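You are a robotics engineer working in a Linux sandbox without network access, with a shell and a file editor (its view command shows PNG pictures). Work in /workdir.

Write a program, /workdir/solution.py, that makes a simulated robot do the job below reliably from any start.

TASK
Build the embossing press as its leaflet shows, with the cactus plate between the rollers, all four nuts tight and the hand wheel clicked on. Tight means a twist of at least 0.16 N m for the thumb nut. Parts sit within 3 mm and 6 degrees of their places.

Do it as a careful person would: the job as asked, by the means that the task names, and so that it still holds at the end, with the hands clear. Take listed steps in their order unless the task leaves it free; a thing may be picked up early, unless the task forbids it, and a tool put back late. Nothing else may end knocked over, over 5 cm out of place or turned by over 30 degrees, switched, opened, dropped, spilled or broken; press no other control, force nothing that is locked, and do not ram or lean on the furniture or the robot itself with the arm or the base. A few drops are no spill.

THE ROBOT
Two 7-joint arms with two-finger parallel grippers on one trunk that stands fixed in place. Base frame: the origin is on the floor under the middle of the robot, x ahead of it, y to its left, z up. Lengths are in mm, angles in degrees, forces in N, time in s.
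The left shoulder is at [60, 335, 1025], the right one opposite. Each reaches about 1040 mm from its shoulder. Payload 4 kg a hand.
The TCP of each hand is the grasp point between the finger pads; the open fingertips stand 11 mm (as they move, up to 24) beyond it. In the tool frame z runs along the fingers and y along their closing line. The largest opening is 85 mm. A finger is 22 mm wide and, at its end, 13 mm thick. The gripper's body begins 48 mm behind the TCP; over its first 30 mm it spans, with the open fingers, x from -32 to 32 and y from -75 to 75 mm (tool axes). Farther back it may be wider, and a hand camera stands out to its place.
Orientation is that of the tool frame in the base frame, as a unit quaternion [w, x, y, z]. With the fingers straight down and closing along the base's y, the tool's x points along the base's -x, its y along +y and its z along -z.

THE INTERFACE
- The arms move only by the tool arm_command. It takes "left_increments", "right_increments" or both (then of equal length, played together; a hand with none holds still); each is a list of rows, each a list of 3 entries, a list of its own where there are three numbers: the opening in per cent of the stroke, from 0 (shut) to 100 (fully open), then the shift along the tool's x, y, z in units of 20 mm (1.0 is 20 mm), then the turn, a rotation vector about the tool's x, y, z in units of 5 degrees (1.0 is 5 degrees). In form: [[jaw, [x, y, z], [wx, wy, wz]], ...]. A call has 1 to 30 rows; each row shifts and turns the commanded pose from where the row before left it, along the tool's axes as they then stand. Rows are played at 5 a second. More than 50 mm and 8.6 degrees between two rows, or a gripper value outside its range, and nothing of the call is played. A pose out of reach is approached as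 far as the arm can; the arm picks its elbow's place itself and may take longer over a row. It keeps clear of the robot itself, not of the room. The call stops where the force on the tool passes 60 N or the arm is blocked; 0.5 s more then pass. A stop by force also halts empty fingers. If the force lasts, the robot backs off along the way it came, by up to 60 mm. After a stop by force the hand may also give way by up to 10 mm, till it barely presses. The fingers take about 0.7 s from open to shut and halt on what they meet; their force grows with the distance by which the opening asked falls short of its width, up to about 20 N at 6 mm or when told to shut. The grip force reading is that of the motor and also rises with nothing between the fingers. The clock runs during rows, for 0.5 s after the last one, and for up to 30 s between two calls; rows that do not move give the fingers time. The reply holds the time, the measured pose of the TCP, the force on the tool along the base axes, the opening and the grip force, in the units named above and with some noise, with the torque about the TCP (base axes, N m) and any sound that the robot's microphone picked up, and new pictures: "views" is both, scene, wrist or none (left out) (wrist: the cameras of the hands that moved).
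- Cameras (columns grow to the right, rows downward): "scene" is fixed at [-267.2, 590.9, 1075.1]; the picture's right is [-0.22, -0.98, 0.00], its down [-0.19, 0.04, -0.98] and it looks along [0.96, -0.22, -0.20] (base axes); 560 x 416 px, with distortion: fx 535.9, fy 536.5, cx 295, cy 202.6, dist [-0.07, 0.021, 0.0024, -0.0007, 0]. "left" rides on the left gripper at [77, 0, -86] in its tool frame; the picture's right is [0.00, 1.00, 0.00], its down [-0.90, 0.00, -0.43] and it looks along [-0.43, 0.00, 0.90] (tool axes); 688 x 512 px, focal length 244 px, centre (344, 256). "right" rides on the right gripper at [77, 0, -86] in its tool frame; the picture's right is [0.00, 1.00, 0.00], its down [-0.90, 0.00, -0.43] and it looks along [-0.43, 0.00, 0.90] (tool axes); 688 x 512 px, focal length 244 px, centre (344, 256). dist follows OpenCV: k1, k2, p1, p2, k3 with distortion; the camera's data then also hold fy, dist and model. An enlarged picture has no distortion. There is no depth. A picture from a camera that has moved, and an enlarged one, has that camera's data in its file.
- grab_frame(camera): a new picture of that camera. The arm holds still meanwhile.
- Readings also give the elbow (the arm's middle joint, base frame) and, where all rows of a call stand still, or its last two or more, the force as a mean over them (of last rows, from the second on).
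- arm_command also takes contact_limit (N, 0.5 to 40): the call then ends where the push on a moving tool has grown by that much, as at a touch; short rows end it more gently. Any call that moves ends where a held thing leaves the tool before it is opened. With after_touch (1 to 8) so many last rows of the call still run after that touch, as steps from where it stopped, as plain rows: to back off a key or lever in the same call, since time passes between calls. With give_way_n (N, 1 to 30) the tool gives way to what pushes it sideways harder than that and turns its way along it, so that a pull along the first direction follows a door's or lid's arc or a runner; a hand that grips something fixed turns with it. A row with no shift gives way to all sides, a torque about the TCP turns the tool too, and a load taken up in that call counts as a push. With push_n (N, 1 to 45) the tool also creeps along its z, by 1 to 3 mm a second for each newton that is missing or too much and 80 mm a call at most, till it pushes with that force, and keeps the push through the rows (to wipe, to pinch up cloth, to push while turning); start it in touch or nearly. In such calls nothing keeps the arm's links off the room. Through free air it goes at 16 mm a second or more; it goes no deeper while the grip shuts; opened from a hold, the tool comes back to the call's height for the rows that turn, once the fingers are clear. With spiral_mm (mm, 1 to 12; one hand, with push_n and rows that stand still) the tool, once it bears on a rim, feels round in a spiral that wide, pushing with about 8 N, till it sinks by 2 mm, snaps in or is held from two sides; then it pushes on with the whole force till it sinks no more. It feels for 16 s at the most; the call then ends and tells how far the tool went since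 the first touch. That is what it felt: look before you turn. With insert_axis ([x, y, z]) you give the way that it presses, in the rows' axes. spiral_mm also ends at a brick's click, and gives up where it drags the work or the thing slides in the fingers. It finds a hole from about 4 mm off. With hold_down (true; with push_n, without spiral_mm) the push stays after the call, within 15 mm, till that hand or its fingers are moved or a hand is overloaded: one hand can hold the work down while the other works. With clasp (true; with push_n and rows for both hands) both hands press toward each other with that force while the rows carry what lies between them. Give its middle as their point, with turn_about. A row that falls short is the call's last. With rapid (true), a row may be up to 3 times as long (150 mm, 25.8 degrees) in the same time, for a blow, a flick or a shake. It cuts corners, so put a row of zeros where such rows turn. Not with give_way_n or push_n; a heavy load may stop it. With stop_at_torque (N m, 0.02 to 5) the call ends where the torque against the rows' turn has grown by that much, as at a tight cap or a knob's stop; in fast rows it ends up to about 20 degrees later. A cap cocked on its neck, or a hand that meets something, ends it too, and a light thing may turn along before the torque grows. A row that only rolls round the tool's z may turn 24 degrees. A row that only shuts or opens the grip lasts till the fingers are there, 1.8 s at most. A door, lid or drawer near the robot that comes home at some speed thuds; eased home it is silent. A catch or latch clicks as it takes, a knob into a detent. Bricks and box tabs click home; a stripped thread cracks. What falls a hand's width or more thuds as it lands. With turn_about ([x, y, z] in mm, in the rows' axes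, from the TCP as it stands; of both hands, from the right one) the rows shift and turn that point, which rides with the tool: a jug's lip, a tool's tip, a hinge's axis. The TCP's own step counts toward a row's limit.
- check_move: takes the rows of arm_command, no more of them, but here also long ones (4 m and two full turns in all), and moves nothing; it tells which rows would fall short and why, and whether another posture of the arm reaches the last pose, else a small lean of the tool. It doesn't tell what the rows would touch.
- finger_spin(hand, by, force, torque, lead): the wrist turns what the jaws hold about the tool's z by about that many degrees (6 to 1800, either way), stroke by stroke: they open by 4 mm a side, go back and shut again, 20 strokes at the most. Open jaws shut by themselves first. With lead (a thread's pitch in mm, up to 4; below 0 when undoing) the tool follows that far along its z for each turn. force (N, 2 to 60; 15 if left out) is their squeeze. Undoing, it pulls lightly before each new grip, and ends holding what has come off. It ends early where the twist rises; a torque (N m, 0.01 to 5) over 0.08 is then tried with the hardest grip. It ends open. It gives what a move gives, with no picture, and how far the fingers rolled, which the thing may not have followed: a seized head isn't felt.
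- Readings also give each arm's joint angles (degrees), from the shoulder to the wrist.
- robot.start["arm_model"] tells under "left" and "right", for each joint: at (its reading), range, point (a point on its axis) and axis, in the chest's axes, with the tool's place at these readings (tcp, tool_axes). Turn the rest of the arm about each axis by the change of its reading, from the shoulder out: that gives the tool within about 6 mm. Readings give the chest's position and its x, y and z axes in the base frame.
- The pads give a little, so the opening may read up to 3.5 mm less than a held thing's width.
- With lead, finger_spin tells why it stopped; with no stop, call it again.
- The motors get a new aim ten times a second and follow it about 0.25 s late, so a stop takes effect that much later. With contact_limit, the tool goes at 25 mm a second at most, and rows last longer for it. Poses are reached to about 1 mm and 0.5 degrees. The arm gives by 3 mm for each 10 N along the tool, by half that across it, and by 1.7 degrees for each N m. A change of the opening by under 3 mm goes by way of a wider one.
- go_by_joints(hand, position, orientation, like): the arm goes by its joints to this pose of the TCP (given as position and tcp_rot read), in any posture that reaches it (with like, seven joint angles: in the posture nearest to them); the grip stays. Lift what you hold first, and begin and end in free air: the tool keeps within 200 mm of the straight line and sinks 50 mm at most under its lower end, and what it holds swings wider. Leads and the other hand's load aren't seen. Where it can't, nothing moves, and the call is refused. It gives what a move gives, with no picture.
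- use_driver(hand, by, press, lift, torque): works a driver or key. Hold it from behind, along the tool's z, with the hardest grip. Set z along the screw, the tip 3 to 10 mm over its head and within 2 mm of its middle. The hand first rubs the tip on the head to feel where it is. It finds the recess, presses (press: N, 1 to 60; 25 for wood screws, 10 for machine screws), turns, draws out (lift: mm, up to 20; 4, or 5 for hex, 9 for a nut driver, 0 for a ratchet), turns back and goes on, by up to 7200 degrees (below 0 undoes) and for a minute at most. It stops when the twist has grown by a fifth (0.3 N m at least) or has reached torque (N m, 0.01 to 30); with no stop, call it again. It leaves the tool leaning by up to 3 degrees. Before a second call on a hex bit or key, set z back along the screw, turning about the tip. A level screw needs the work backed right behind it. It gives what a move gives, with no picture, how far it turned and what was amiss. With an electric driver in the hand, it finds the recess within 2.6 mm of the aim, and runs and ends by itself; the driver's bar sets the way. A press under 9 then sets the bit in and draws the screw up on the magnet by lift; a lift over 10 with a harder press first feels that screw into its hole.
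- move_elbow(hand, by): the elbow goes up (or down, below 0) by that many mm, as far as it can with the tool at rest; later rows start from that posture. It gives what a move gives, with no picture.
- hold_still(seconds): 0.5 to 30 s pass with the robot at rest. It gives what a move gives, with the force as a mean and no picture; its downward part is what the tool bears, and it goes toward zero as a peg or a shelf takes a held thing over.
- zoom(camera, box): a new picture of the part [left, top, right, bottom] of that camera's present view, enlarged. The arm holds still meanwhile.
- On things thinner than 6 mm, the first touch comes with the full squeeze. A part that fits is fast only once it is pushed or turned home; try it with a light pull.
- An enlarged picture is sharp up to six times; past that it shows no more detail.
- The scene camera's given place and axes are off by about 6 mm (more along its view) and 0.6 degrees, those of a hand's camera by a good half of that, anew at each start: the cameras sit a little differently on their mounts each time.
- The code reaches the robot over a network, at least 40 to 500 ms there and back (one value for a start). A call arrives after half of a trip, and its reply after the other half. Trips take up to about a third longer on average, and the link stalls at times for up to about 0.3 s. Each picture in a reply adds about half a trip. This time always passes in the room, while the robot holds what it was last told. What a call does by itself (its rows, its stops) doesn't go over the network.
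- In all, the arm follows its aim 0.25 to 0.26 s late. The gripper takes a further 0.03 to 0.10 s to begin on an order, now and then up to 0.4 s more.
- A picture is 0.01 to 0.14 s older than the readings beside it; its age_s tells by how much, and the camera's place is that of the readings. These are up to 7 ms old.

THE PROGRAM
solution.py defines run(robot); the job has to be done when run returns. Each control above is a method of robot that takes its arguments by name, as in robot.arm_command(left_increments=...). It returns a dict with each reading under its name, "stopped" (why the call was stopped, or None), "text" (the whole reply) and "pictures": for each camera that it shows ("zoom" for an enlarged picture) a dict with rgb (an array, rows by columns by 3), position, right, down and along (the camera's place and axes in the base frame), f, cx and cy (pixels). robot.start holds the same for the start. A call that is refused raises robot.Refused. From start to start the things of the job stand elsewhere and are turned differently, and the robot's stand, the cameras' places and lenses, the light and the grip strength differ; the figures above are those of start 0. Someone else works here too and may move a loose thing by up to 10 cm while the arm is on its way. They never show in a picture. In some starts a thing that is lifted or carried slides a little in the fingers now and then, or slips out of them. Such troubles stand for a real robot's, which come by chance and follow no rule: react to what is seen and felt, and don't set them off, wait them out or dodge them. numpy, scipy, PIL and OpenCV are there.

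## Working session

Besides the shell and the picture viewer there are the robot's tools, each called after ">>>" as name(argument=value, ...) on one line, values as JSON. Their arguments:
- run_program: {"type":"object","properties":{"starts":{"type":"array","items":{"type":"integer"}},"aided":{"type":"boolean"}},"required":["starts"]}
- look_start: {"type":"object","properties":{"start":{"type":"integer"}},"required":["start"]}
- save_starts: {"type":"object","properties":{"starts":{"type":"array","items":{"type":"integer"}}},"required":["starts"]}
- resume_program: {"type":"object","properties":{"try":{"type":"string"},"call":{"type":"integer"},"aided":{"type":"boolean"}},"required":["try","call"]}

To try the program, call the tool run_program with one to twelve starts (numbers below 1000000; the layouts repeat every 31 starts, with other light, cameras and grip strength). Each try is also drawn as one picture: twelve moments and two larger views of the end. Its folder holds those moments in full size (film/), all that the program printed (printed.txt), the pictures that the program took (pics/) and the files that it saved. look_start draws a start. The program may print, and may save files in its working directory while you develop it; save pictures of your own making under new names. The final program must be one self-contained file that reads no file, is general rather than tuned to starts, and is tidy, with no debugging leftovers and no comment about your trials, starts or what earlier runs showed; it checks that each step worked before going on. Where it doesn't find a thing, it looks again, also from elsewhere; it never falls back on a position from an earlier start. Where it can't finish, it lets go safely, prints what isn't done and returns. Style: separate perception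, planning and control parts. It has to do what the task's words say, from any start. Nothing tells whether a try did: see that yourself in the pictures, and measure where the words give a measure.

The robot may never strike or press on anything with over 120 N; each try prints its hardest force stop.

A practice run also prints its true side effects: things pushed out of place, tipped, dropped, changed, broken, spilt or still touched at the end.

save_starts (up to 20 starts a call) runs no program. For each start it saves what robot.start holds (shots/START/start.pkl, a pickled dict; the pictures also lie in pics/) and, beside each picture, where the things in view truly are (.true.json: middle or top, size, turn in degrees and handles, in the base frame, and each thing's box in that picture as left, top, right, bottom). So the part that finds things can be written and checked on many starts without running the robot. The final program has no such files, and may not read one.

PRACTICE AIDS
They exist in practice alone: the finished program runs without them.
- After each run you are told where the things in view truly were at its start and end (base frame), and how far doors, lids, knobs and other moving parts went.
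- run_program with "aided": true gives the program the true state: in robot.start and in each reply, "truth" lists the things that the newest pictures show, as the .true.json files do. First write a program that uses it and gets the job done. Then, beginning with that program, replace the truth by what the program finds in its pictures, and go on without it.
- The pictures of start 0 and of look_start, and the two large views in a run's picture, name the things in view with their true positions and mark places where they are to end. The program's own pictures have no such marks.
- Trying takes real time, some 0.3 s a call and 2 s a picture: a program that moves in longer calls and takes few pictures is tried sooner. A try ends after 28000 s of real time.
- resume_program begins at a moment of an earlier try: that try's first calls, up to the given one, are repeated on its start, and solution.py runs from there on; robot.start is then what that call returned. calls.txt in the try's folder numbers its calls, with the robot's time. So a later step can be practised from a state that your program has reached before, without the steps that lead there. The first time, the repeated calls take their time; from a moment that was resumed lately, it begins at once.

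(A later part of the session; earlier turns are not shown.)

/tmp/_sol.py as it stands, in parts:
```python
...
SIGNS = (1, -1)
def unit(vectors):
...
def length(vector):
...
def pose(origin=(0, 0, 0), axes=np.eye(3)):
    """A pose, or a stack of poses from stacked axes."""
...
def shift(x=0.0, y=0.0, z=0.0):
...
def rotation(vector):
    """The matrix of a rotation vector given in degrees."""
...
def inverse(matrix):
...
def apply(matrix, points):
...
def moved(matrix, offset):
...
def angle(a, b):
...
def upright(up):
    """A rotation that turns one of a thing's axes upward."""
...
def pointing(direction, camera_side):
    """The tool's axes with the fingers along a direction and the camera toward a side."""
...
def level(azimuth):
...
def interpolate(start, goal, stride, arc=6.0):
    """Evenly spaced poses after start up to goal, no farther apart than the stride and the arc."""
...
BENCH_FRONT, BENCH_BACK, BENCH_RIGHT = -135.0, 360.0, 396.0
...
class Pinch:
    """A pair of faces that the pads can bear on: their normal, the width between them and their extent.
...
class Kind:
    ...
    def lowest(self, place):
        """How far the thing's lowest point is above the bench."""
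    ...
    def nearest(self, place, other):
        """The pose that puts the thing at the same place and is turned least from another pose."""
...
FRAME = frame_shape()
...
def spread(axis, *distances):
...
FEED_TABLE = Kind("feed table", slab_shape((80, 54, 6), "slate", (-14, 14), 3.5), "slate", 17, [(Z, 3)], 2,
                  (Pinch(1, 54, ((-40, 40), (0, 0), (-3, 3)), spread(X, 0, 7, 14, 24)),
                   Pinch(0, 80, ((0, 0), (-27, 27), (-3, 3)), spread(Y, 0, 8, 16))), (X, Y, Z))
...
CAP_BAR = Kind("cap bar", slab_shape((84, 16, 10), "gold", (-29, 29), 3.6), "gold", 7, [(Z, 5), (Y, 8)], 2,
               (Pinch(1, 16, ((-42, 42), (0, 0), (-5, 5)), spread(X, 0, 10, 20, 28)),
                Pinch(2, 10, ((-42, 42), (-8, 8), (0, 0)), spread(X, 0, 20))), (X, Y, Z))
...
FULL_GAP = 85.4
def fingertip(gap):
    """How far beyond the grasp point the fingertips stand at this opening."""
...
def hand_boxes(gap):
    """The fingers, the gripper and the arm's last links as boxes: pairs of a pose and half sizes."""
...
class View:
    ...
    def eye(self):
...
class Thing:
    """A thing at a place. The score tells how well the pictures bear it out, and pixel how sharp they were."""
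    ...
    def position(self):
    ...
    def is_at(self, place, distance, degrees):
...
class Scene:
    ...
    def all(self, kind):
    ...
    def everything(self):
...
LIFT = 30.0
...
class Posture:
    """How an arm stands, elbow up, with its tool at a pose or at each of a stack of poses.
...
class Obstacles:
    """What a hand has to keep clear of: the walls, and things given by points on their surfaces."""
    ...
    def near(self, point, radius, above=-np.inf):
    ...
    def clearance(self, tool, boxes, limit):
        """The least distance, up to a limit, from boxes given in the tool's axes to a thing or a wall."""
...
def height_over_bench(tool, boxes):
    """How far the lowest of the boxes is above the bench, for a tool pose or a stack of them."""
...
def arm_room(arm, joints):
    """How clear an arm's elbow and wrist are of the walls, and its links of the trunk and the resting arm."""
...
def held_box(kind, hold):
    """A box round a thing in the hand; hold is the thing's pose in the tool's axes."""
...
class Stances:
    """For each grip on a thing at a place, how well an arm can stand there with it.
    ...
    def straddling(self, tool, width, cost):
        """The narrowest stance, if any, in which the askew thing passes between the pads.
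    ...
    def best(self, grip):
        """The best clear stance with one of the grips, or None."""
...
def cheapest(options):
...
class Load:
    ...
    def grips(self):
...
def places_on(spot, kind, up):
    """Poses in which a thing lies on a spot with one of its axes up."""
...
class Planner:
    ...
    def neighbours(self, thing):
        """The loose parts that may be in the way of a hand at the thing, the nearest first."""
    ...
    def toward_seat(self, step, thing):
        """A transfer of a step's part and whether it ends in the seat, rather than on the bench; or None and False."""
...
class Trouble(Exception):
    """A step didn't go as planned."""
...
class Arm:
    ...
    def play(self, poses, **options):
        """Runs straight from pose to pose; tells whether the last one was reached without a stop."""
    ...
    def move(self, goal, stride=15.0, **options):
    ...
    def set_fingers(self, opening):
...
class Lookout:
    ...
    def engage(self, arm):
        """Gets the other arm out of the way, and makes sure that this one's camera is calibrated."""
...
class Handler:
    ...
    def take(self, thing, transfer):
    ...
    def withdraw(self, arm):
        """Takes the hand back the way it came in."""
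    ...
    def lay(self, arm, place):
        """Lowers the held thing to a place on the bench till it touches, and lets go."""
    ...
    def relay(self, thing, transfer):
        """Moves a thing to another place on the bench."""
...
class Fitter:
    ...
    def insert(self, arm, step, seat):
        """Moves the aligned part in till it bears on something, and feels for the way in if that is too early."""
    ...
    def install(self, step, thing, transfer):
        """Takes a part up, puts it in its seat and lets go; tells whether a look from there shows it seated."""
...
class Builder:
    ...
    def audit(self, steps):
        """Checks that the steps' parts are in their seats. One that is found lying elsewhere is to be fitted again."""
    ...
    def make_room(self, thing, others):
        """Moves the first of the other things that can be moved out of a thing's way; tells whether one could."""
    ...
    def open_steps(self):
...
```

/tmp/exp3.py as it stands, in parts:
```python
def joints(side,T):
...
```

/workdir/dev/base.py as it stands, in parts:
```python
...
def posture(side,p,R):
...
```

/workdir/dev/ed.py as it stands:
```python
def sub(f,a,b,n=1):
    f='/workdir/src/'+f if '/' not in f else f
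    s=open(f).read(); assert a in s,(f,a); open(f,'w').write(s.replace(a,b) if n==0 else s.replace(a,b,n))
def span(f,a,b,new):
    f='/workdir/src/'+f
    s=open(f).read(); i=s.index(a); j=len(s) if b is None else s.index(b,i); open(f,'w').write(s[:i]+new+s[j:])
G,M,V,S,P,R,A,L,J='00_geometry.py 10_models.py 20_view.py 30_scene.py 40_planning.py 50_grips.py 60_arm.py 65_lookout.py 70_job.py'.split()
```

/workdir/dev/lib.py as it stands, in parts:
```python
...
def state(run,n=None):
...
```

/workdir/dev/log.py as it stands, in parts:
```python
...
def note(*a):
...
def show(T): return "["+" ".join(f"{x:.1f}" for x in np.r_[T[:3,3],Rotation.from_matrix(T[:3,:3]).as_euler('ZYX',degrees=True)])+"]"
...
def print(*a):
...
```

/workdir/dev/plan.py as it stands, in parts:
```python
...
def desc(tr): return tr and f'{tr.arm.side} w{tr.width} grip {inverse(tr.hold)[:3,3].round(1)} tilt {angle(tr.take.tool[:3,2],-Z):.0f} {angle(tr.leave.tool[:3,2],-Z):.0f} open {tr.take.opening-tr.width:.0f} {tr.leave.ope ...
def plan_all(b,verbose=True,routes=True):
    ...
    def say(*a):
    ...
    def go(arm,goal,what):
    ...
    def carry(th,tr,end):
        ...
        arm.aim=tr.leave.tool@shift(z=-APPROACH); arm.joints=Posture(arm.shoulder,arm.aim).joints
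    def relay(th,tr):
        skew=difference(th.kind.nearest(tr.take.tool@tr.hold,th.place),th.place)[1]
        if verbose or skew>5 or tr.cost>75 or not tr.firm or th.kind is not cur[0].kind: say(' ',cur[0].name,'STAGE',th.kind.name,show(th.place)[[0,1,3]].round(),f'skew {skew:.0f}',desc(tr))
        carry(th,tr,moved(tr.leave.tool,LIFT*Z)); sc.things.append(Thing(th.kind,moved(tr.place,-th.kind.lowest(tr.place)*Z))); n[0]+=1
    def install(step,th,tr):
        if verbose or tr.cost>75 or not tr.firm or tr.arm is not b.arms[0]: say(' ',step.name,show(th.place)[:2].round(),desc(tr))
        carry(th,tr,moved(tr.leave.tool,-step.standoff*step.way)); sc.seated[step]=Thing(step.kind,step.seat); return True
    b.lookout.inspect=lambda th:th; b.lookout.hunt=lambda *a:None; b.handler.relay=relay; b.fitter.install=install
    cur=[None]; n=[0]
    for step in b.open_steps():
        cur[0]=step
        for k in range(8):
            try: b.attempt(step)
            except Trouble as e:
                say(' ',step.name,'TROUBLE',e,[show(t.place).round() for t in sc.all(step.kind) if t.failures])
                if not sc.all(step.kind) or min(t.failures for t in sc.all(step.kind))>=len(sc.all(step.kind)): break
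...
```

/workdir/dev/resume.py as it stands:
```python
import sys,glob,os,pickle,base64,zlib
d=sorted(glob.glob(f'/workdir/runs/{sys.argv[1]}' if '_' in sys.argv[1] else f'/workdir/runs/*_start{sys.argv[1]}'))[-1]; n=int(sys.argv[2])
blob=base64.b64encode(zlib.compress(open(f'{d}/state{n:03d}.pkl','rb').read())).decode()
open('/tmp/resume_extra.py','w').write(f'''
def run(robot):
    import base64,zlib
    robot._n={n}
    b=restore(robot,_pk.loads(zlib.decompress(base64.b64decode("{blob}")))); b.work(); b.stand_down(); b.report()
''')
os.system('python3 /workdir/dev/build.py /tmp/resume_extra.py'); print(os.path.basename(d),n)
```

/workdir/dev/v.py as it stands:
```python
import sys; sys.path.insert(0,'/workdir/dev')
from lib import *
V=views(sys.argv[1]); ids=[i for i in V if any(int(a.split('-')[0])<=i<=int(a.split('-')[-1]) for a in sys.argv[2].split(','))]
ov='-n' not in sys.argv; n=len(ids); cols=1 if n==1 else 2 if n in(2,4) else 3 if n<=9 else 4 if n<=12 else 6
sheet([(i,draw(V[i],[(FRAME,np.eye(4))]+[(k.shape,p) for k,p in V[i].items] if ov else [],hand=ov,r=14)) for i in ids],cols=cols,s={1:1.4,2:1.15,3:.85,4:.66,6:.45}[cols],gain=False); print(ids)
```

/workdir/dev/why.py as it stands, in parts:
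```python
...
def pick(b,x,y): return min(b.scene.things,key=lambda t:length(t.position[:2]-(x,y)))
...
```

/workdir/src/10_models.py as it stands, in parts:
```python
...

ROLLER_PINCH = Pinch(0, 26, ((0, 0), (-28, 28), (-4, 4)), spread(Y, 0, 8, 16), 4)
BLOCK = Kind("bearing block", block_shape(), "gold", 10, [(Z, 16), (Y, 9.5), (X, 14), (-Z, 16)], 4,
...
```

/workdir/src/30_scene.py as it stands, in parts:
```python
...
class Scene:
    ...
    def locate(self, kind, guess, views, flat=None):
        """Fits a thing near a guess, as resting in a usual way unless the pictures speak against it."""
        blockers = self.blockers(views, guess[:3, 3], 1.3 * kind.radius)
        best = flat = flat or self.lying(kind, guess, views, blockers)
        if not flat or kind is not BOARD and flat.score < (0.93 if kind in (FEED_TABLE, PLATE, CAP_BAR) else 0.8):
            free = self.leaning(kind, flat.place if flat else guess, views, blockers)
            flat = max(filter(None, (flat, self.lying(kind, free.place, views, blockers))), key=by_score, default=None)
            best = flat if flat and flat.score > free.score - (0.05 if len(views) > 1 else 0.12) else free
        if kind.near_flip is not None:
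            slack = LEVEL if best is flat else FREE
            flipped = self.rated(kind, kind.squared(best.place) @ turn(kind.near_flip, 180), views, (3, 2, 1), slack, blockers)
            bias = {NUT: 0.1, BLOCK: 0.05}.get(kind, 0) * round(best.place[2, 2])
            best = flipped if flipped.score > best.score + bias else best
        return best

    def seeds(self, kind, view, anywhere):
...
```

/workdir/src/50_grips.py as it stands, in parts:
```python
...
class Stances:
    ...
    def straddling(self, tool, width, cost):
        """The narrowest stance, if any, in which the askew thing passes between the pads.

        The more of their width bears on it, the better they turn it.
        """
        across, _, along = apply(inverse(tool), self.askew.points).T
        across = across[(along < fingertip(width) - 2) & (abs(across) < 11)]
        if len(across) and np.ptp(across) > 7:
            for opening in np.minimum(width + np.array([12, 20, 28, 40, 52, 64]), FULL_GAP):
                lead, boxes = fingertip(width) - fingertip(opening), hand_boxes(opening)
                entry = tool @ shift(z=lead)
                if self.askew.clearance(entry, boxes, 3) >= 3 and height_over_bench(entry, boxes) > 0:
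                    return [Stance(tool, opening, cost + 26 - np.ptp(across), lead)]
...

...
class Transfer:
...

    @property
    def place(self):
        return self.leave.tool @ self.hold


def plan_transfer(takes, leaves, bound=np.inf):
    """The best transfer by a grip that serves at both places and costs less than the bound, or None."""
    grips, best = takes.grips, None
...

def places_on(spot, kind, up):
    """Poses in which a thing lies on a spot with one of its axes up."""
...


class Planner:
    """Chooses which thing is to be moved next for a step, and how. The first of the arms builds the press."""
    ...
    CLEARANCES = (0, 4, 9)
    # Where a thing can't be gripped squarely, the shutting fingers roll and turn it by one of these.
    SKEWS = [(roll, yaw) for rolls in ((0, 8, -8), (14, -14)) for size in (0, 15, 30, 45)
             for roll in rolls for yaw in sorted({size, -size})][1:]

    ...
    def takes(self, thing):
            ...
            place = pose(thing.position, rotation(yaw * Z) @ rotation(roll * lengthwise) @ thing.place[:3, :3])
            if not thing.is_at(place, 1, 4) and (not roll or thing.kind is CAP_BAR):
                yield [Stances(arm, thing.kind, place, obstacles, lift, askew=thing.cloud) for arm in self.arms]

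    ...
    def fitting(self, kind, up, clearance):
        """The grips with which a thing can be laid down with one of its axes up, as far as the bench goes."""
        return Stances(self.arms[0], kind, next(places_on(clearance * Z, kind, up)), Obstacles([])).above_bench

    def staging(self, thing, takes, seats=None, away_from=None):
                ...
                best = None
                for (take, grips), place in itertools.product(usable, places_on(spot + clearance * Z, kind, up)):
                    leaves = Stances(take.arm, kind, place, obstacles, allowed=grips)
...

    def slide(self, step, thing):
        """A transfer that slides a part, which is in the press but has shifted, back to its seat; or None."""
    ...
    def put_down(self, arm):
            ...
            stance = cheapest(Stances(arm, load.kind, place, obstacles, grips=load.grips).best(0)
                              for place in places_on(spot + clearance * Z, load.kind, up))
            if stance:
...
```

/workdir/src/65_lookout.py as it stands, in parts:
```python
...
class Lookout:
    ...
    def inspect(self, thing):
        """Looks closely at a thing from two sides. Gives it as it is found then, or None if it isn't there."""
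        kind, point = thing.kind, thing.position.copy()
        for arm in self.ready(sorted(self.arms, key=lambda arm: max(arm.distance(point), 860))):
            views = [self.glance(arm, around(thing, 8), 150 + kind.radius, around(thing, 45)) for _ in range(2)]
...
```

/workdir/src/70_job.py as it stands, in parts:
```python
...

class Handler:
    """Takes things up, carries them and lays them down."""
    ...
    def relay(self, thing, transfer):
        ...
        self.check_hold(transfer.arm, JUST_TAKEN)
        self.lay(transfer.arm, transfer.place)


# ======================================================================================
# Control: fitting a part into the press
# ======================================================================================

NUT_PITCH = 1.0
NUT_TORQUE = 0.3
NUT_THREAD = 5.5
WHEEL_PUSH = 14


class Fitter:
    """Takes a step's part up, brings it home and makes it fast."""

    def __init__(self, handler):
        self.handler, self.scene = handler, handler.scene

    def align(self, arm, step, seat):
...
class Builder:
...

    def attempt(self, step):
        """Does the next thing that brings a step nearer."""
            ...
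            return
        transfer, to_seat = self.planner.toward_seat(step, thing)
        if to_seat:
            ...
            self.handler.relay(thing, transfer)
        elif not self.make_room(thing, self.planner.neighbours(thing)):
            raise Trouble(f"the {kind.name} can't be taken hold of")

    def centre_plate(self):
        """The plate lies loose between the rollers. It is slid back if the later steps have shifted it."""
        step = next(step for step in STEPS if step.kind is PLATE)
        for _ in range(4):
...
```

View /workdir/view/a.png

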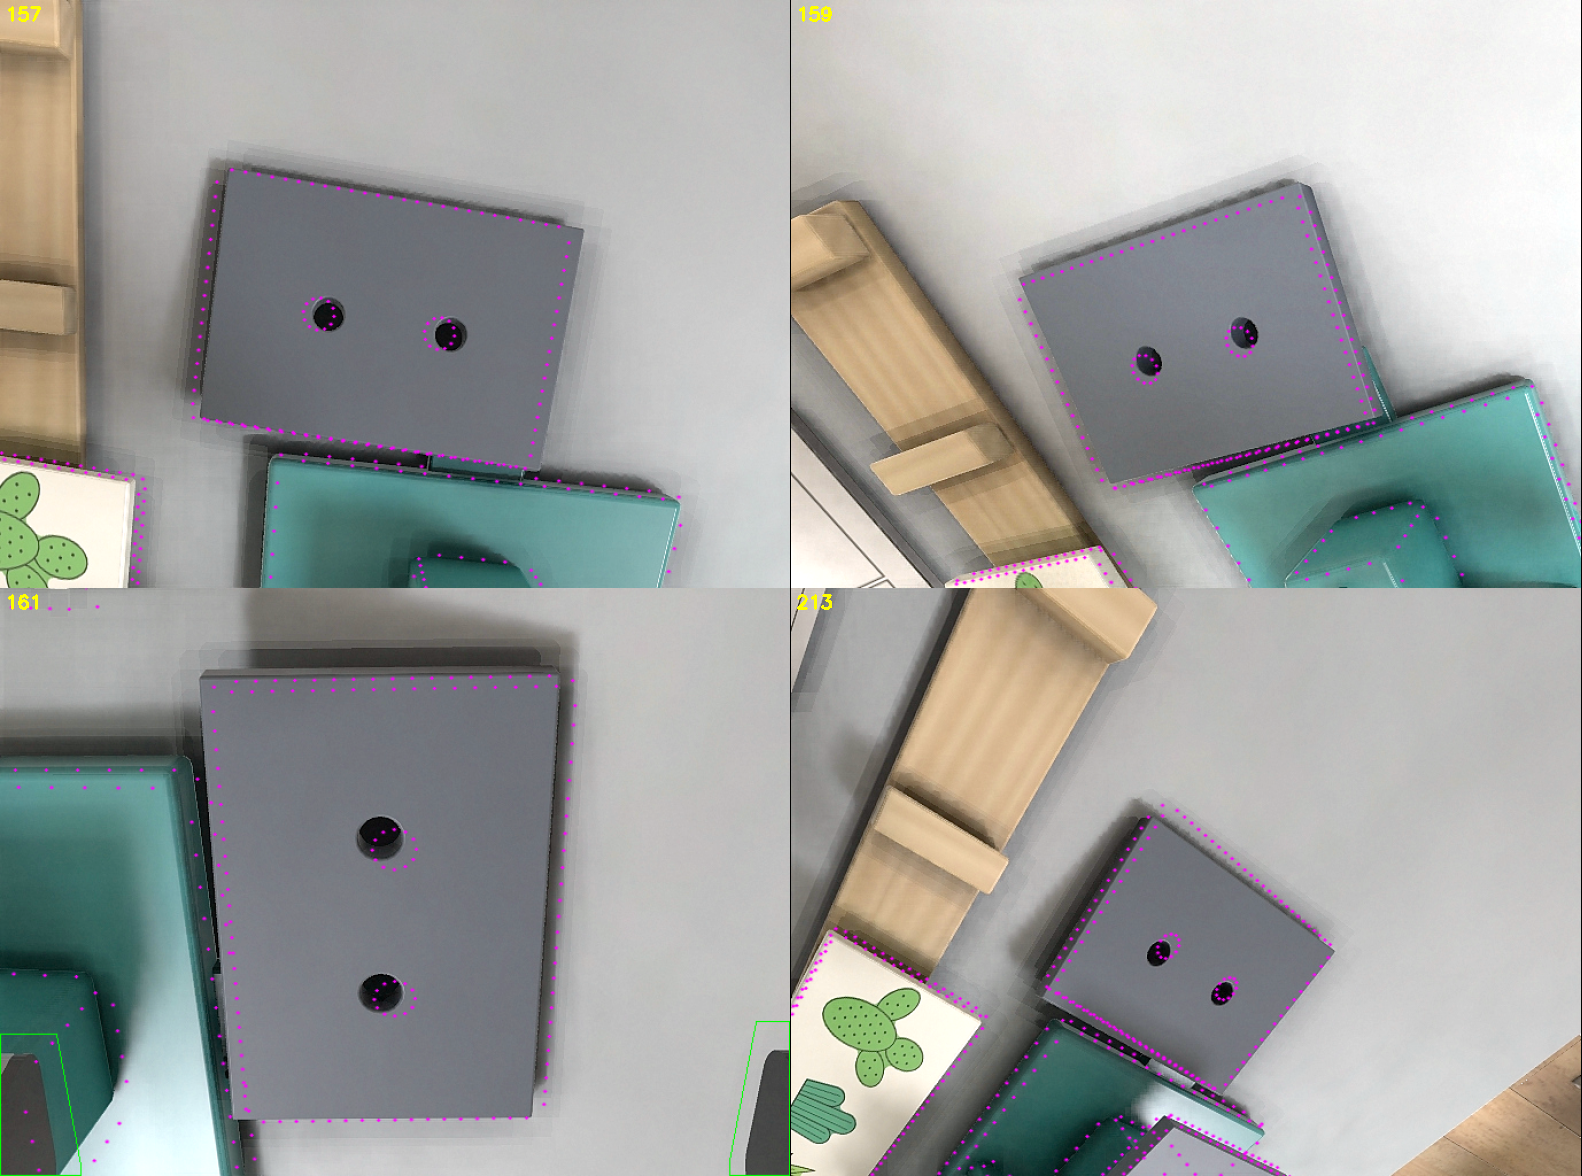

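```bash
cd /workdir && export OMP_NUM_THREADS=1 OPENBLAS_NUM_THREADS=1 && python3 - <<'E'
import sys; sys.path.insert(0,'dev')
from ed import *
sub(L,'''        kind, point = thing.kind, thing.position.copy()
''','''        kind, point, thing.pixel = thing.kind, thing.position.copy(), np.inf
''')
sub(M,'ROLLER_PINCH = Pinch(0, 26, ((0, 0), (-28, 28), (-4, 4)), spread(Y, 0, 8, 16), 4)','ROLLER_PINCH = Pinch(0, 26, ((0, 0), (-28, 28), (-1, 5)), spread(Y, 0, 8, 16), 1)') if 0 else None
sub(R,'''        across, _, along = apply(inverse(tool), self.askew.points).T
        across = across[(along < fingertip(width) - 2) & (abs(across) < 11)]
        if len(across) and np.ptp(across) > 7:
''','''        points = apply(inverse(tool), self.askew.points)
        across, sideways, _ = points[(points[:, 2] < fingertip(width) - 2) & (abs(points[:, 0]) < 11)].T
        if len(across) and np.ptp(across) > 7 and np.ptp(sideways) > width - 3:
''')
sub(R,'''    # Where a thing can't be gripped squarely, the shutting fingers roll and turn it by one of these.
    SKEWS = [(roll, yaw) for rolls in ((0, 8, -8), (14, -14)) for size in (0, 15, 30, 45)
''','''    # Where a thing can't be gripped squarely, the fingers shut on it rolled and turned by one of these.
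    SKEWS = [(roll, yaw) for rolls in ((0, 8, -8), (14, -14), (21, -21)) for size in (0, 15, 30, 45)
''')
sub(R,'''            if not thing.is_at(place, 1, 4) and (not roll or thing.kind is CAP_BAR):
''','''            levelled = abs(place[2, :3]).max() > abs(thing.place[2, :3]).max()
            if not thing.is_at(place, 1, 4) and (not roll or levelled or thing.kind is CAP_BAR and abs(roll) < 15):
''')
span(R,'def places_on(','class Planner:','''def places_on(spot, kind, up, obstacles):
    """Poses in which a thing lies on a spot with one of its axes up, and clear of other things."""
    for degrees in range(0, 360, 360 if kind.round_axis is not None and kind.round_axis @ up else 30):
        axes = rotation(degrees * Z) @ upright(up)
        place = pose(spot - kind.lowest(pose(axes=axes)) * Z, axes)
        if obstacles.clearance(place, [held_box(kind, np.eye(4))], 3) > 2:
            yield place


@dataclass
class Drag:
    """How an arm sets its shut fingertips on a thing, at a pose of the tool, and draws it along a way."""
    arm: object
    tool: np.ndarray
    way: np.ndarray
    cost: float


@functools.cache
def touches():
    """Tool poses in which the shut fingertips bear on a level face at the origin."""
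    leans = [0 * Z] + [tilt * level(a) for tilt in (15, 30, 45) for a in range(0, 360, 30)]
    axes = np.array([rotation(lean) @ pointing(-Z, level(a)) for lean in leans for a in range(0, 360, 30)])
    tips = np.clip(-4 * axes[:, 2], -1, 1) * (11, 8, 0) + fingertip(0) * Z
    return pose(-np.einsum("ijk,ik->ij", axes, tips), axes)


def open_ways(thing, obstacles):
    """The level moves that a thing can make over the bench without meeting more than it already touches."""
    def room(way):
        return obstacles.clearance(moved(thing.place, way), [held_box(thing.kind, np.eye(4))], 3)

    enough = room(0 * Z) - 1
    for direction in map(level, range(0, 360, 15)):
        for distance in range(10, 100, 10):
            if room(distance * direction) < enough or (thing.position + distance * direction)[1] < BENCH_FRONT + 40:
                break
            if distance % 30 == 0:
                yield distance * direction


def plan_drag(arm, thing, way, obstacles):
    """The best drag of a thing along a way, by its middle or by a point that leads; or None."""
    def room(tool):
        checks = [(moved(tool, share * way), 0) for share in (0, 0.33, 0.67, 1)]
        checks += [(moved(tool, LIFT * Z), 0), (moved(tool, way + LIFT * Z), FULL_GAP)]
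        return min(obstacles.clearance(place, hand_boxes(gap), 6) for place, gap in checks)

    tools, cloud = [], thing.cloud
    for point in apply(thing.place, thing.kind.pinches[0].offsets):
        ahead = (point - thing.position) * [1, 1, 0]
        if length(ahead) < 5 or angle(unit(ahead), unit(way)) < 50:
            point[2] = cloud[np.linalg.norm((cloud - point)[:, :2], axis=1) < 4, 2].max()
            tools += [pose(point) @ touches()]
    tools = np.vstack(tools)
    postures = [Posture(arm.shoulder, pose(offset) @ tools) for offset in (0 * Z, LIFT * Z, way, way + LIFT * Z)]
    spare = np.min([posture.spare for posture in postures], 0)
    costs = 0.5 * angle(tools[:, :3, 2], -Z) + 1.5 * np.maximum(0, 8 - spare) + abs(postures[0].roll) / 40
    usable = np.nonzero((spare > 0) & (height_over_bench(tools, hand_boxes(0)) > 2))[0]
    for k in usable[costs[usable].argsort()][:600]:
        if obstacles.clearance(tools[k], hand_boxes(0), 3) > 2 and room(tools[k]) > 2:
            if min(arm_room(arm, posture.joints[k]) for posture in postures) > 15:
                return Drag(arm, tools[k], way, costs[k])
    return None


''')
sub(R,'next(places_on(clearance * Z, kind, up)), Obstacles([])).above_bench','next(places_on(clearance * Z, kind, up, nothing)), nothing).above_bench')
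sub(R,'''as far as the bench goes."""
''','''as far as the bench goes."""
        nothing = Obstacles([])
''')
sub(R,'places_on(spot + clearance * Z, kind, up)):','places_on(spot + clearance * Z, kind, up, obstacles)):')
sub(R,'places_on(spot + clearance * Z, load.kind, up))','places_on(spot + clearance * Z, load.kind, up, obstacles))')
sub(R,'''    def slide(self, step, thing):''','''    def drag(self, thing):
        """A drag that brings a thing to where it is easy to take hold of, or None."""
        def effort(way):
            takes = [Stances(arm, thing.kind, moved(thing.place, way), obstacles) for arm in self.arms]
            return 0.2 * length(way) + min((take.grips.costs[grip] + take.best(grip).cost for take in takes
                                            for grip in np.nonzero(take.usable(True, 5))[0]), default=np.inf)

        obstacles = self.obstacles([thing])
        ways = open_ways(thing, obstacles.near(thing.position, 250)) if thing.kind.lowest(thing.place) < 18 else []
        for cost, way in sorted(((effort(way), way) for way in ways), key=lambda pair: pair[0]):
            drag = cost < np.inf and cheapest(plan_drag(arm, thing, way, obstacles) for arm in self.arms)
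            if drag:
                return drag
        return None

    def slide(self, step, thing):''')
sub(J,'''        self.lay(transfer.arm, transfer.place)
''','''        self.lay(transfer.arm, transfer.place)

    def drag(self, thing, drag):
        """Draws a thing along the bench under the shut fingertips."""
        arm = drag.arm
        note("DRAG", thing.kind.name, arm.side, show(drag.tool), drag.way)
        self.lookout.engage(arm)
        arm.set_fingers(0)
        self.carry(arm, moved(drag.tool, LIFT * Z))
        arm.way_out, near = arm.aim, moved(drag.tool, 5 * Z)
        arm.play(interpolate(arm.aim, near, 5) + interpolate(near, moved(near, -9 * Z), 1), contact_limit=3)
        start = arm.aim
        if abs(start[2, 3] - drag.tool[2, 3]) < 5:
            arm.move(moved(start, drag.way), 3, push_n=DRAG_PUSH, insert_axis=(-Z @ start[:3, :3]).tolist())
            note("dragged", arm.measured[:3, 3] - start[:3, 3], arm.force)
            thing.place = moved(thing.place, (arm.measured - start)[:3, 3] * [1, 1, 0])
        arm.aim, arm.way_out = arm.measured, moved(arm.measured, LIFT * Z)
        self.withdraw(arm)
''')
sub(J,'''class Handler:''','''DRAG_PUSH = 4


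class Handler:''')
sub(J,'''        elif not self.make_room(thing, self.planner.neighbours(thing)):
            raise Trouble(f"the {kind.name} can't be taken hold of")
''','''        elif not self.make_room(thing, self.planner.neighbours(thing)):
            drag = self.planner.drag(thing)
            if drag is None:
                raise Trouble(f"the {kind.name} can't be taken hold of")
            self.handler.drag(thing, drag)
''')
sub('dev/plan.py','    b.lookout.inspect=','''    def drag(th,d):
        say('  DRAG',th.kind.name,show(th.place).round(),d.arm.side,show(d.tool).round(),d.way.round()); d.arm.gap=0; go(d.arm,moved(d.tool,LIFT*Z),'drag'); th.place=moved(th.place,d.way); d.arm.gap=FULL_GAP
        d.arm.aim=moved(d.tool,d.way+LIFT*Z); d.arm.joints=Posture(d.arm.shoulder,d.arm.aim).joints
    b.handler.drag=drag
    b.lookout.inspect=''')
E
cat > /tmp/d5.py <<'E'
import sys; sys.path.insert(0,'/workdir/dev')
from why import *
from plan import desc
for a in sys.argv[1:]:
    a=a.split(','); b=state(a[0],int(a[1]) if a[1] else None); th=pick(b,float(a[2]),float(a[3])); pl=b.planner; step=next(s for s in b.open_steps() if s.kind is th.kind)
    t=time.time(); tr,ts=pl.toward_seat(step,th); print(a,show(th.place),ts,desc(tr),tr and show(tr.take.tool),round(time.time()-t)); t=time.time()
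    d=pl.drag(th); print('  drag',d and (d.arm.side,show(d.tool).round(),d.way.round(),d.cost),round(time.time()-t),flush=True)
E
python3 /tmp/d5.py 024_start153,242,-42,82 024_start132,98,-113,-43 022_start113,,-317,299 > /tmp/a.txt 2>&1 & python3 /tmp/d5.py 024_start141,288,-401,121 022_start110,,-299,284 023_start123,,-385,123 > /tmp/b.txt 2>&1; wait; cat /tmp/a.txt /tmp/b.txt
```

```text
['024_start153', '242', '-42', '82'] [ -41.41   81.85   15.35 -174.57   -0.08  -32.93] False None None 50
  drag None 0
['024_start132', '98', '-113', '-43'] [-113.68  -43.34   12.89   -3.24   -0.     -0.14] False None None 7
  drag ('right', array([-114.,  -43.,   51.,  120.,    0.,  180.]), array([ -0., -30.,   0.]), np.float64(0.23950992094150725)) 2
['022_start113', '', '-317', '299'] [-317.28  298.64    4.9  -157.59   -0.01   -0.12] False left w16 grip [ -5.5   0.  -26.9] tilt 31 30 open 28 16 cost 123 firm False to [-145.  -78.    5.  120.    0. -180.] [-317.63  291.94   31.53   47.75  -29.65 -170.64] 9
  drag None 2
['024_start141', '288', '-401', '121'] [-400.3   121.07    5.01  -28.71    0.11    0.13] False None None 31
  drag ('left', array([-400.,  121.,   35.,   90.,    0.,  180.]), array([-90.,   0.,   0.]), np.float64(0.07325149326066363)) 7
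['022_start110', '', '-299', '284'] [-299.    283.51    3.02  -41.52    0.07    0.05] False left w80 grip [  0.  -16.6 -14.8] tilt 30 30 open 5 5 cost 122 firm False to [ 209.  -69.    3.  120.    0. -180.] [-309.97  271.09   17.81   48.44  -30.05 -179.92] 3
  drag ('left', array([-299.,  281.,   33.,   90.,  -30., -180.]), array([-45., -78.,   0.]), np.float64(19.52279161201767)) 4
['023_start123', '', '-385', '123'] [-384.69  123.06    6.87 -179.24    0.09    0.06] False left w24 grip [ 0.   4.  25.7] tilt 0 0 open 16 16 cost 41 firm True to [-121.  -90.    7.  -30.    0.    0.] [-383.75  126.97   32.58   75.76    0.04  179.9 ] 6
  drag ('left', array([-383.,  133.,   40.,   91.,   -7.,  167.]), array([ 0., 30.,  0.]), np.float64(7.59758047244972)) 35
```

```bash
cd /workdir && export OMP_NUM_THREADS=1 OPENBLAS_NUM_THREADS=1 && python3 - <<'E'
import sys; sys.path.insert(0,'dev')
from ed import *
sub(R,'''            if room(distance * direction) < enough or (thing.position + distance * direction)[1] < BENCH_FRONT + 40:
''','''            x, y, _ = thing.position + distance * direction
            if room(distance * direction) < enough or y < BENCH_FRONT + 40 or x < min(thing.position[0], -380):
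''')
E
cat > /tmp/d6.py <<'E'
import sys; sys.path.insert(0,'/workdir/dev')
from why import *
b=state('024_start153',242); pl=b.planner; th=pick(b,-42,82); sc=b.scene
named=[('frame',FRAME.cloud),('wood',np.vstack([sc.cells[sc.wood]+h*Z for h in (3,11)]))]+[(t.kind.name,t.cloud) for t in sc.everything() if t is not th]
for k,takes in enumerate(pl.takes(th)):
    s=takes[0]; rel=show(inverse(th.place)@th.kind.nearest(s.places[0],th.place))[3:].round()
    if abs(rel[0])>3: continue
    print(k,rel,[int(np.isfinite(s.least).sum()) for s in takes])
    cnt=collections.Counter(); best=[]
    for g in np.argsort(s.least+s.grips.costs)[:400]:
        if np.isinf(s.least[g]): break
        tool=s.places[s.costs[g].argmin()]@s.grips.tools[g]; w=s.grips.widths[g]
        st=s.straddling(tool,w,0) if s.askew else []
        cnt[bool(st)]+=1
        if st:
            x=st[0]; best.append((round(s.room(x,w,5),1),show(tool).round().tolist(),s.grips.tools[g][:3,3].round(1).tolist(),x.opening,{n:round(c,1) for n,pts in named if (c:=Obstacles([pts]).clearance(tool@shift(z=x.lead),hand_boxes(x.opening),3))<1}))
    print(cnt); [print('  ',x) for x in sorted(best,key=lambda x:-x[0])[:4]]
E
python3 /tmp/d6.py > /tmp/a.txt 2>&1 & python3 /tmp/d5.py 024_start141,288,-401,121 > /tmp/b.txt 2>&1; wait; cat /tmp/a.txt /tmp/b.txt; python3 dev/v.py 024_start153 239-242 -n
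```

```text
0 [0. 0. 0.] [0, 0]
Counter()
1 [0. 0. 8.] [28, 38]
Counter({False: 28})
14 [ 0.  0. 14.] [678, 374]
Counter({False: 400})
21 [ 0.  0. 21.] [1705, 885]
Counter({False: 400})
['024_start141', '288', '-401', '121'] [-400.3   121.07    5.01  -28.71    0.11    0.13] False None None 28
  drag ('left', array([-400.,  121.,   35.,   90.,    0.,  180.]), array([29.,  8.,  0.]), np.float64(2.2004216330509005)) 7
[240, 242]
```

View /workdir/view/a.png

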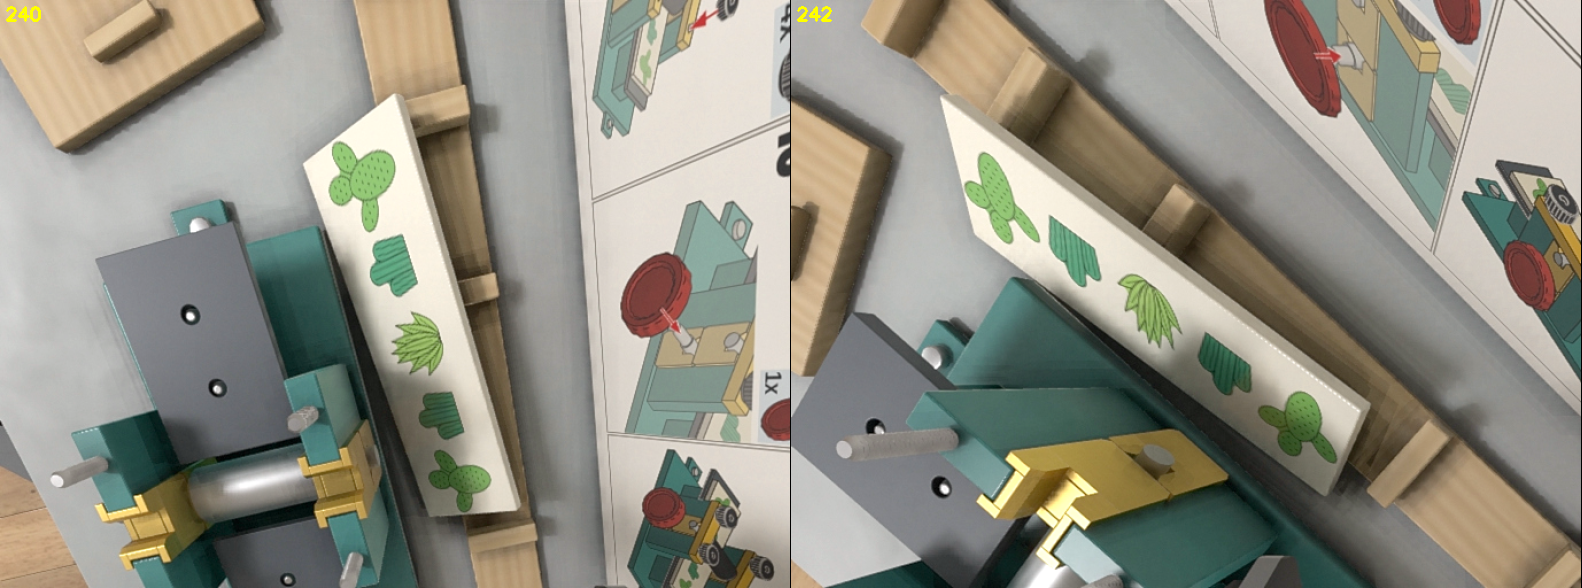

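```bash
cd /workdir && export OMP_NUM_THREADS=1 OPENBLAS_NUM_THREADS=1 && python3 - <<'E'
import sys; sys.path.insert(0,'dev')
from ed import *
span(R,'    def drag(self, thing):','    def slide(self','''    def drag(self, thing):
        """A drag that brings a thing to where it is easy to take hold of, or up onto what it leans on; or None."""
        def effort(way):
            takes = [Stances(arm, thing.kind, moved(thing.place, way), obstacles) for arm in self.arms]
            return 0.2 * length(way) + min((take.grips.costs[grip] + take.best(grip).cost for take in takes
                                            for grip in np.nonzero(take.usable(True, 5))[0]), default=np.inf)

        if thing.kind.lowest(thing.place) > 18:
            return None
        obstacles = self.obstacles([thing])
        rated = [(effort(way), way) for way in open_ways(thing, obstacles.near(thing.position, 250))]
        ways = [way for cost, way in sorted(rated, key=lambda pair: pair[0]) if cost < np.inf]
        if angle(thing.face, Z) > 12:
            ways.append(-28 * unit(thing.face * [1, 1, 0]))
        drags = (cheapest(plan_drag(arm, thing, way, obstacles) for arm in self.arms) for way in ways)
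        return next(filter(None, drags), None)

''')
sub(R,'levelled = abs(place[2, :3]).max() > abs(thing.place[2, :3]).max()','levelled = Thing(thing.kind, place).face[2] > thing.face[2]')
sub(R,'[:, :2], axis=1) < 4, 2].max()','[:, :2], axis=1) < 7, 2].max()')
sub(S,'''    @property
    def is_suspect(self):''','''    @property
    def face(self):
        """The one of its axes, either way round, that points most nearly up."""
        return max((sign * axis for axis in self.place[:3, :3].T for sign in SIGNS), key=lambda axis: axis[2])

    @property
    def is_suspect(self):''')
sub(S,'''            best = flipped if flipped.score > best.score + bias else best
''','''            best = flipped if flipped.score > best.score + bias else best
        best.place = moved(best.place, max(0.0, -kind.lowest(best.place)) * Z)
''')
sub(J,'''moved(drag.tool, 5 * Z)
        arm.play(interpolate(arm.aim, near, 5) + interpolate(near, moved(near, -9 * Z), 1), contact_limit=3)''','''moved(drag.tool, 7 * Z)
        arm.play(interpolate(arm.aim, near, 5) + interpolate(near, moved(near, -11 * Z), 1), contact_limit=3)''')
sub(J,'if abs(start[2, 3] - drag.tool[2, 3]) < 5:','if start[2, 3] < near[2, 3]:')
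span(J,'''        transfer, to_seat = self.planner.toward_seat(step, thing)''','    def centre_plate','''        if thing.failures % 4 == 0 and self.draw_out(thing):
            return
        transfer, to_seat = self.planner.toward_seat(step, thing)
        if to_seat:
            if not self.fitter.install(step, thing, transfer):
                self.audit([step])
        elif transfer:
            self.handler.relay(thing, transfer)
        elif not self.make_room(thing, self.planner.neighbours(thing)) and not self.draw_out(thing):
            raise Trouble(f"the {kind.name} can't be taken hold of")

''')
sub(J,'''    def attempt(self, step):''','''    def draw_out(self, thing):
        """Drags a thing out of a tight place; tells whether there was a way to."""
        drag = self.planner.drag(thing)
        if drag:
            self.handler.drag(thing, drag)
        return bool(drag)

    def attempt(self, step):''')
E
cat >> /tmp/d5.py <<'E'
    th.place=moved(th.place,max(0,-th.kind.lowest(th.place))*Z)
    tr,ts=pl.toward_seat(step,th); print('  snapped',ts,desc(tr),tr and show(tr.take.tool))
E
python3 /tmp/d5.py 024_start153,242,-42,82; python3 dev/resume.py 024_start132 98
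```

```text
['024_start153', '242', '-42', '82'] [ -41.41   81.85   15.35 -174.57   -0.08  -32.93] False None None 48
  drag ('right', array([-41.,  85.,  49., 121.,  -7., 167.]), array([-3., 28., -0.]), np.float64(7.544476599776184)) 0
  snapped False left w52 grip [82.7  0.  12.9] tilt 53 52 open 12 9 cost 135 firm True to [ 257.   96.   12. -120.    0.    0.] [-123.52   71.37   29.45   -9.62  -50.84 -160.89]
2803 lines
024_start132 98
```

>>> resume_program(try="024_start132", call=98)

```text
start 132: the program ran to its end; ended at 859 s after 196 calls; force stops 0; side effects: none; picture: runs/025_start132/film.png
truly, at the start (base frame, mm): brass bearing block middle [296.0, -541.0, 756.0], turned 102.0 degrees; brass bearing block middle [351.0, -862.0, 756.0], turned -71.0 degrees; brass bearing block middle [296.0, -628.0, 756.0], turned 36.0 degrees; brass bearing block middle [245.0, -660.0, 756.0], turned 76.0 degrees; steel roller middle [489.0, -319.0, 761.0], turned -150.0 degrees; black roller middle [551.0, -294.0, 761.0], turned -150.0 degrees; cactus embossing plate middle [481.0, -565.0, 759.0], turned -131.0 degrees; feed table middle [669.0, -337.0, 752.0], turned 52.0 degrees; yellow cap bar middle [208.0, -741.0, 745.0], turned -56.0 degrees; feed table middle [152.0, -628.0, 743.0], turned 24.0 degrees; yellow cap bar middle [841.0, -371.0, 745.0], turned 141.0 degrees; thumb nut middle [728.0, -361.0, 747.0], turned -67.0 degrees; thumb nut middle [672.0, -375.0, 747.0], turned -68.0 degrees; thumb nut middle [765.0, -496.0, 747.0], turned -46.0 degrees; thumb nut middle [746.0, -423.0, 747.0], turned -144.0 degrees; red hand wheel middle [326.0, -800.0, 771.0], turned -118.0 degrees
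truly, at the end (base frame, mm): brass bearing block middle [442.0, -513.0, 766.0], turned -135.0 degrees; brass bearing block middle [386.0, -456.0, 799.0], turned 45.0 degrees; brass bearing block middle [442.0, -512.0, 799.0], turned 45.0 degrees; brass bearing block middle [385.0, -456.0, 766.0], turned -135.0 degrees; steel roller middle [406.0, -478.0, 777.0], turned -135.0 degrees; black roller middle [551.0, -294.0, 761.0], turned -150.0 degrees; cactus embossing plate middle [481.0, -565.0, 759.0], turned -131.0 degrees; feed table middle [669.0, -337.0, 752.0], turned 52.0 degrees; yellow cap bar middle [208.0, -741.0, 745.0], turned -56.0 degrees; feed table middle [152.0, -628.0, 743.0], turned 24.0 degrees; yellow cap bar middle [841.0, -371.0, 745.0], turned 141.0 degrees; thumb nut middle [728.0, -361.0, 747.0], turned -67.0 degrees; thumb nut middle [672.0, -375.0, 747.0], turned -67.0 degrees; thumb nut middle [765.0, -496.0, 747.0], turned -46.0 degrees; thumb nut middle [746.0, -423.0, 747.0], turned -144.0 degrees; red hand wheel middle [326.0, -800.0, 771.0], turned -118.0 degrees
```

```bash
cd /workdir; python3 dev/s.py 025_start132 '.' 60; grep -B4 -A3 dragged runs/025_start132/log.txt | cut -c1-330
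```

```text
0 STEP steel roller 98
102 inspected [-114.8 -30.6 16.7 3.8 0.2 7.8] 0.78
102 TRANSFER right [0 10.6 -19.4 90 -7.5 0] [-115.3 -22.8 37.4 93.7 -0.3 180] [0 10.6 55.9 90 7.5 180] [ 0.  0. 30.] 42 42 30.62
104 hover [-114.4 -30.1 16.9 3.8 0.2 7.3] 0.78 118 (0.75, 0.46)
110 in hand [0 -0.4 0.2 0.3 0 0.5] 0.83 74
114 in hand [0 0 0.1 0 0 0.2] 0.84 73
116 inserted 0.41 [1 0.5 -0.5 0.2 -0.1 0] [ 0.78  0.21 -3.4 ]
117    slid [0 0.5 -0.2 -0.1 0 -0.1] 0.74 50 firm 0.74 50
117 in hand [0 0.3 0 -0.1 0 0] 0.74 50
117 to go 0.44
121 SEAT steel roller [0.5 0.7 1.2 0 0 -0.5] 0.82 83
121 STEP upper back block 121
125 inspected [185.5 19 16 -8.6 0.1 -0.2] 0.91
125 TRANSFER right [0 0 26 180 0 180] [185.5 19.1 42 171.4 -0.1 -179.8] [0 40 84 180 0 180] [ 0.  0. 30.] 35 35 10.72
127 hover [185.7 18.2 15.8 -8.9 -0.2 -0.1] 0.93 118 (0.91, 0.45)
133 in hand [0.6 0 -0.2 0.1 -0.6 -0.1] 0.94 73
137 in hand [-0.3 0 0.3 0 0 0.1] 0.88 73
139 inserted -0.20 [0.5 -0.1 0.2 0.1 -0.3 -0.1] [ 1.13 -0.99  4.3 ]
140 in hand [-0.1 0 0.2 0.1 0 -0.1] 0.86 36
140 to go -0.03
144 SEAT upper back block [-0.3 -0.2 0.9 -0.1 -1 -0.2] 0.89 89
144 STEP upper front block 144
148 inspected [312.6 223.1 16 -116.2 0 0.2] 0.95
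148 TRANSFER right [-3.4 0 25.7 0 -7.5 180] [311 220.1 41.8 63.8 -7.5 179.8] [3.4 -40 83.7 180 -7.5 180] [ 0.  0. 30.] 35 35 15.70
150 hover [312.7 223.1 15.8 -116.5 -0.3 0] 0.94 124 (0.23, 0.48)
156 in hand [-0.2 0 0.1 0.1 0.6 0] 0.92 82
157 go_by_joints stopped (right hand): the held thing left the tool
157 PRINT upper front block: the right arm was stopped on its way
157 STEP upper front block 157
166 SEAT lower back block [0 0 0 0 0 0] 0 0
166 SEAT lower back block [0.9 -0.3 0.2 1.4 0.6 0.3] 0.87 27
166 SEAT lower back block [0.7 0.4 0 -0.9 -0.2 0] 0.87 23
166 SEAT lower front block [0.6 -0.5 -0.3 0.4 -0.4 0.9] 0.82 37
166 SEAT lower front block [-0.3 -0.3 0.5 0.4 1.7 0.2] 0.75 34
166 SEAT lower front block [0.8 0 1.6 -1.4 0 -1.2] 0.65 43
166 SEAT steel roller [0.7 -0.3 1.1 0.2 0 1.2] 0.85 83
166 SEAT steel roller [0.6 0.5 1.1 0.3 0 0.5] 0.85 56
166 SEAT steel roller [1 0.8 1.8 -0.6 0 1] 0.77 63
166 SEAT upper back block [-0.3 -0.1 0.1 0.2 0 -0.5] 0.90 56
166 SEAT upper back block [-0.5 0.1 0.9 0.2 -0.4 -0.2] 0.90 97
166 SEAT upper back block [-0.4 0 0.6 -0.6 1.2 -0.4] 0.92 85
170 inspected [295.1 231.8 16 -121.9 0.1 -0.1] 0.90
170 TRANSFER right [0 0 20 180 0 180] [295.1 231.7 36 58.1 -0.1 -179.9] [0 -40 78 180 0 180] [ 0.  0. 30.] 35 35 6.62
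173 hover [294.9 231.4 15.8 -121.5 -0.4 -0.2] 0.92 118 (0.48, 0.65)
179 in hand [-0.2 0.1 0 0.2 -0.5 -0] 0.92 67
184 in hand [-0.7 0 -1.1 0 -0.1 0.2] 0.88 68
186 inserted -0.07 [0.8 -0.2 0.1 -0.2 -0.3 -0.3] [-0.   -0.85  1.2 ]
187 in hand [0.1 0.2 -0.1 0.1 0 -0.2] 0.86 36
187 to go -0.19
191 SEAT upper front block [-0.1 0.3 0.5 0.1 -0.2 0.5] 0.88 85
191 STEP right feed table 191
195 inspected [-284.5 77.1 12.1 -173.2 2.3 -15.2] 0.65
199 inspected [-270.6 111.2 12.2 93.2 -89.9 -1] 0.68
199 STAGING thumb nut right [0 14.8 17.5 -90 -52.5 180] [-269.9 93.8 27 -87.7 37.4 180] [-310.8 -104.3 24.5 75 -52.5 180] 40 55.74
201 hover [-270.9 109.5 12.2 96.1 -90 -3.1] 0.16 114 (1.80, 0.70)
201 PRINT right feed table: the thumb nut is no longer where it was
201 STEP right feed table 201
207 inspected [-284.5 76.8 12.1 -172.9 2.4 -16.3] 0.64
212 inspected [-258.2 109.9 8.4 179.5 2.4 -10] 0.73
212 STAGING thumb nut right [0 4 20.7 90 0 180] [-261.9 109 29.1 136.8 -5.1 171.1] [-310.5 -88 27.7 150 0 180] 40 5.41
```

```bash
cd /workdir && python3 dev/s.py 025_start132 'right feed' 200 | tail -n +11 | head -70; tail -3 runs/025_start132/log.txt
```

```text
214 hover [-260.9 108 8.3 179.7 2.3 -10] 0.49 113 (3.33, 0.19)
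216 PRINT right feed table: the fingers met something on their way to the thumb nut
216 STEP right feed table 216
227 STEP right feed table 227
233 STEP right feed table 233
243 STEP right feed table 243
249 STEP right feed table 249
255 STEP right feed table 255
263 STEP right feed table 263
271 STEP right feed table 271
278 STEP right feed table 278
286 STEP right feed table 286
294 PRINT Not done: right feed table
294 PRINT Not done: left feed table
294 PRINT Not done: cactus plate
294 PRINT Not done: black roller
294 PRINT Not done: back cap bar
294 PRINT Not done: front cap bar
294 PRINT Not done: thumb nut 1
294 PRINT Not done: thumb nut 2
294 PRINT Not done: thumb nut 3
294 PRINT Not done: thumb nut 4
294 PRINT Not done: hand wheel
294 real 539.37 cpu 243.36
PRINT Not done: thumb nut 4
PRINT Not done: hand wheel
real 539.3664996623993 cpu 243.355493817
```

```bash
cd /workdir && export OMP_NUM_THREADS=1 OPENBLAS_NUM_THREADS=1; awk '/^#217 /,/^#243 /' runs/025_start132/log.txt | grep -v "^#\|route\|seed" | grep "table\|STEP" | cut -c1-150; python3 - <<'E'
import sys; sys.path.insert(0,'dev')
from lib import *
for n in (191,216,227,233):
    b=state('025_start132',n); print(n,[(show(t.place).round().tolist(),round(t.score,2),t.failures) for t in b.scene.all(FEED_TABLE)])
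E
python3 dev/v.py 025_start132 193,195,212,214,218-227
```

```text
   new feed table [-283.3 76.6 13.5 -173.7 2.5 -16.0] 0.82
   review feed table [-283.3 76.6 13.5 -173.7 2.5 -16.0] 0.82 0.0 [0. 0.]
   new feed table [-284.8 76.3 11.0 -173.4 1.6 -15.1] 0.77
STEP right feed table 227
   review feed table [-284.6 76.6 11.6 -173.6 1.5 -16.6] 0.77 0.4 [0.61 0.04]
   new feed table [-284.5 76.1 11.5 -173.2 1.7 -16.0] 0.81
STEP right feed table 233
   review feed table [-284.5 76.1 11.5 -173.2 1.7 -16.0] 0.81 0.0 [0.   0.01]
191 [([-282.0, 77.0, 9.0, -173.0, 3.0, -15.0], np.float64(0.77), 0)]
216 []
227 [([-285.0, 76.0, 11.0, -173.0, 2.0, -15.0], np.float64(0.77), 0)]
233 [([-285.0, 76.0, 12.0, -173.0, 2.0, -16.0], np.float64(0.81), 0)]
[193, 195, 212, 214, 220, 223, 225, 227]
```

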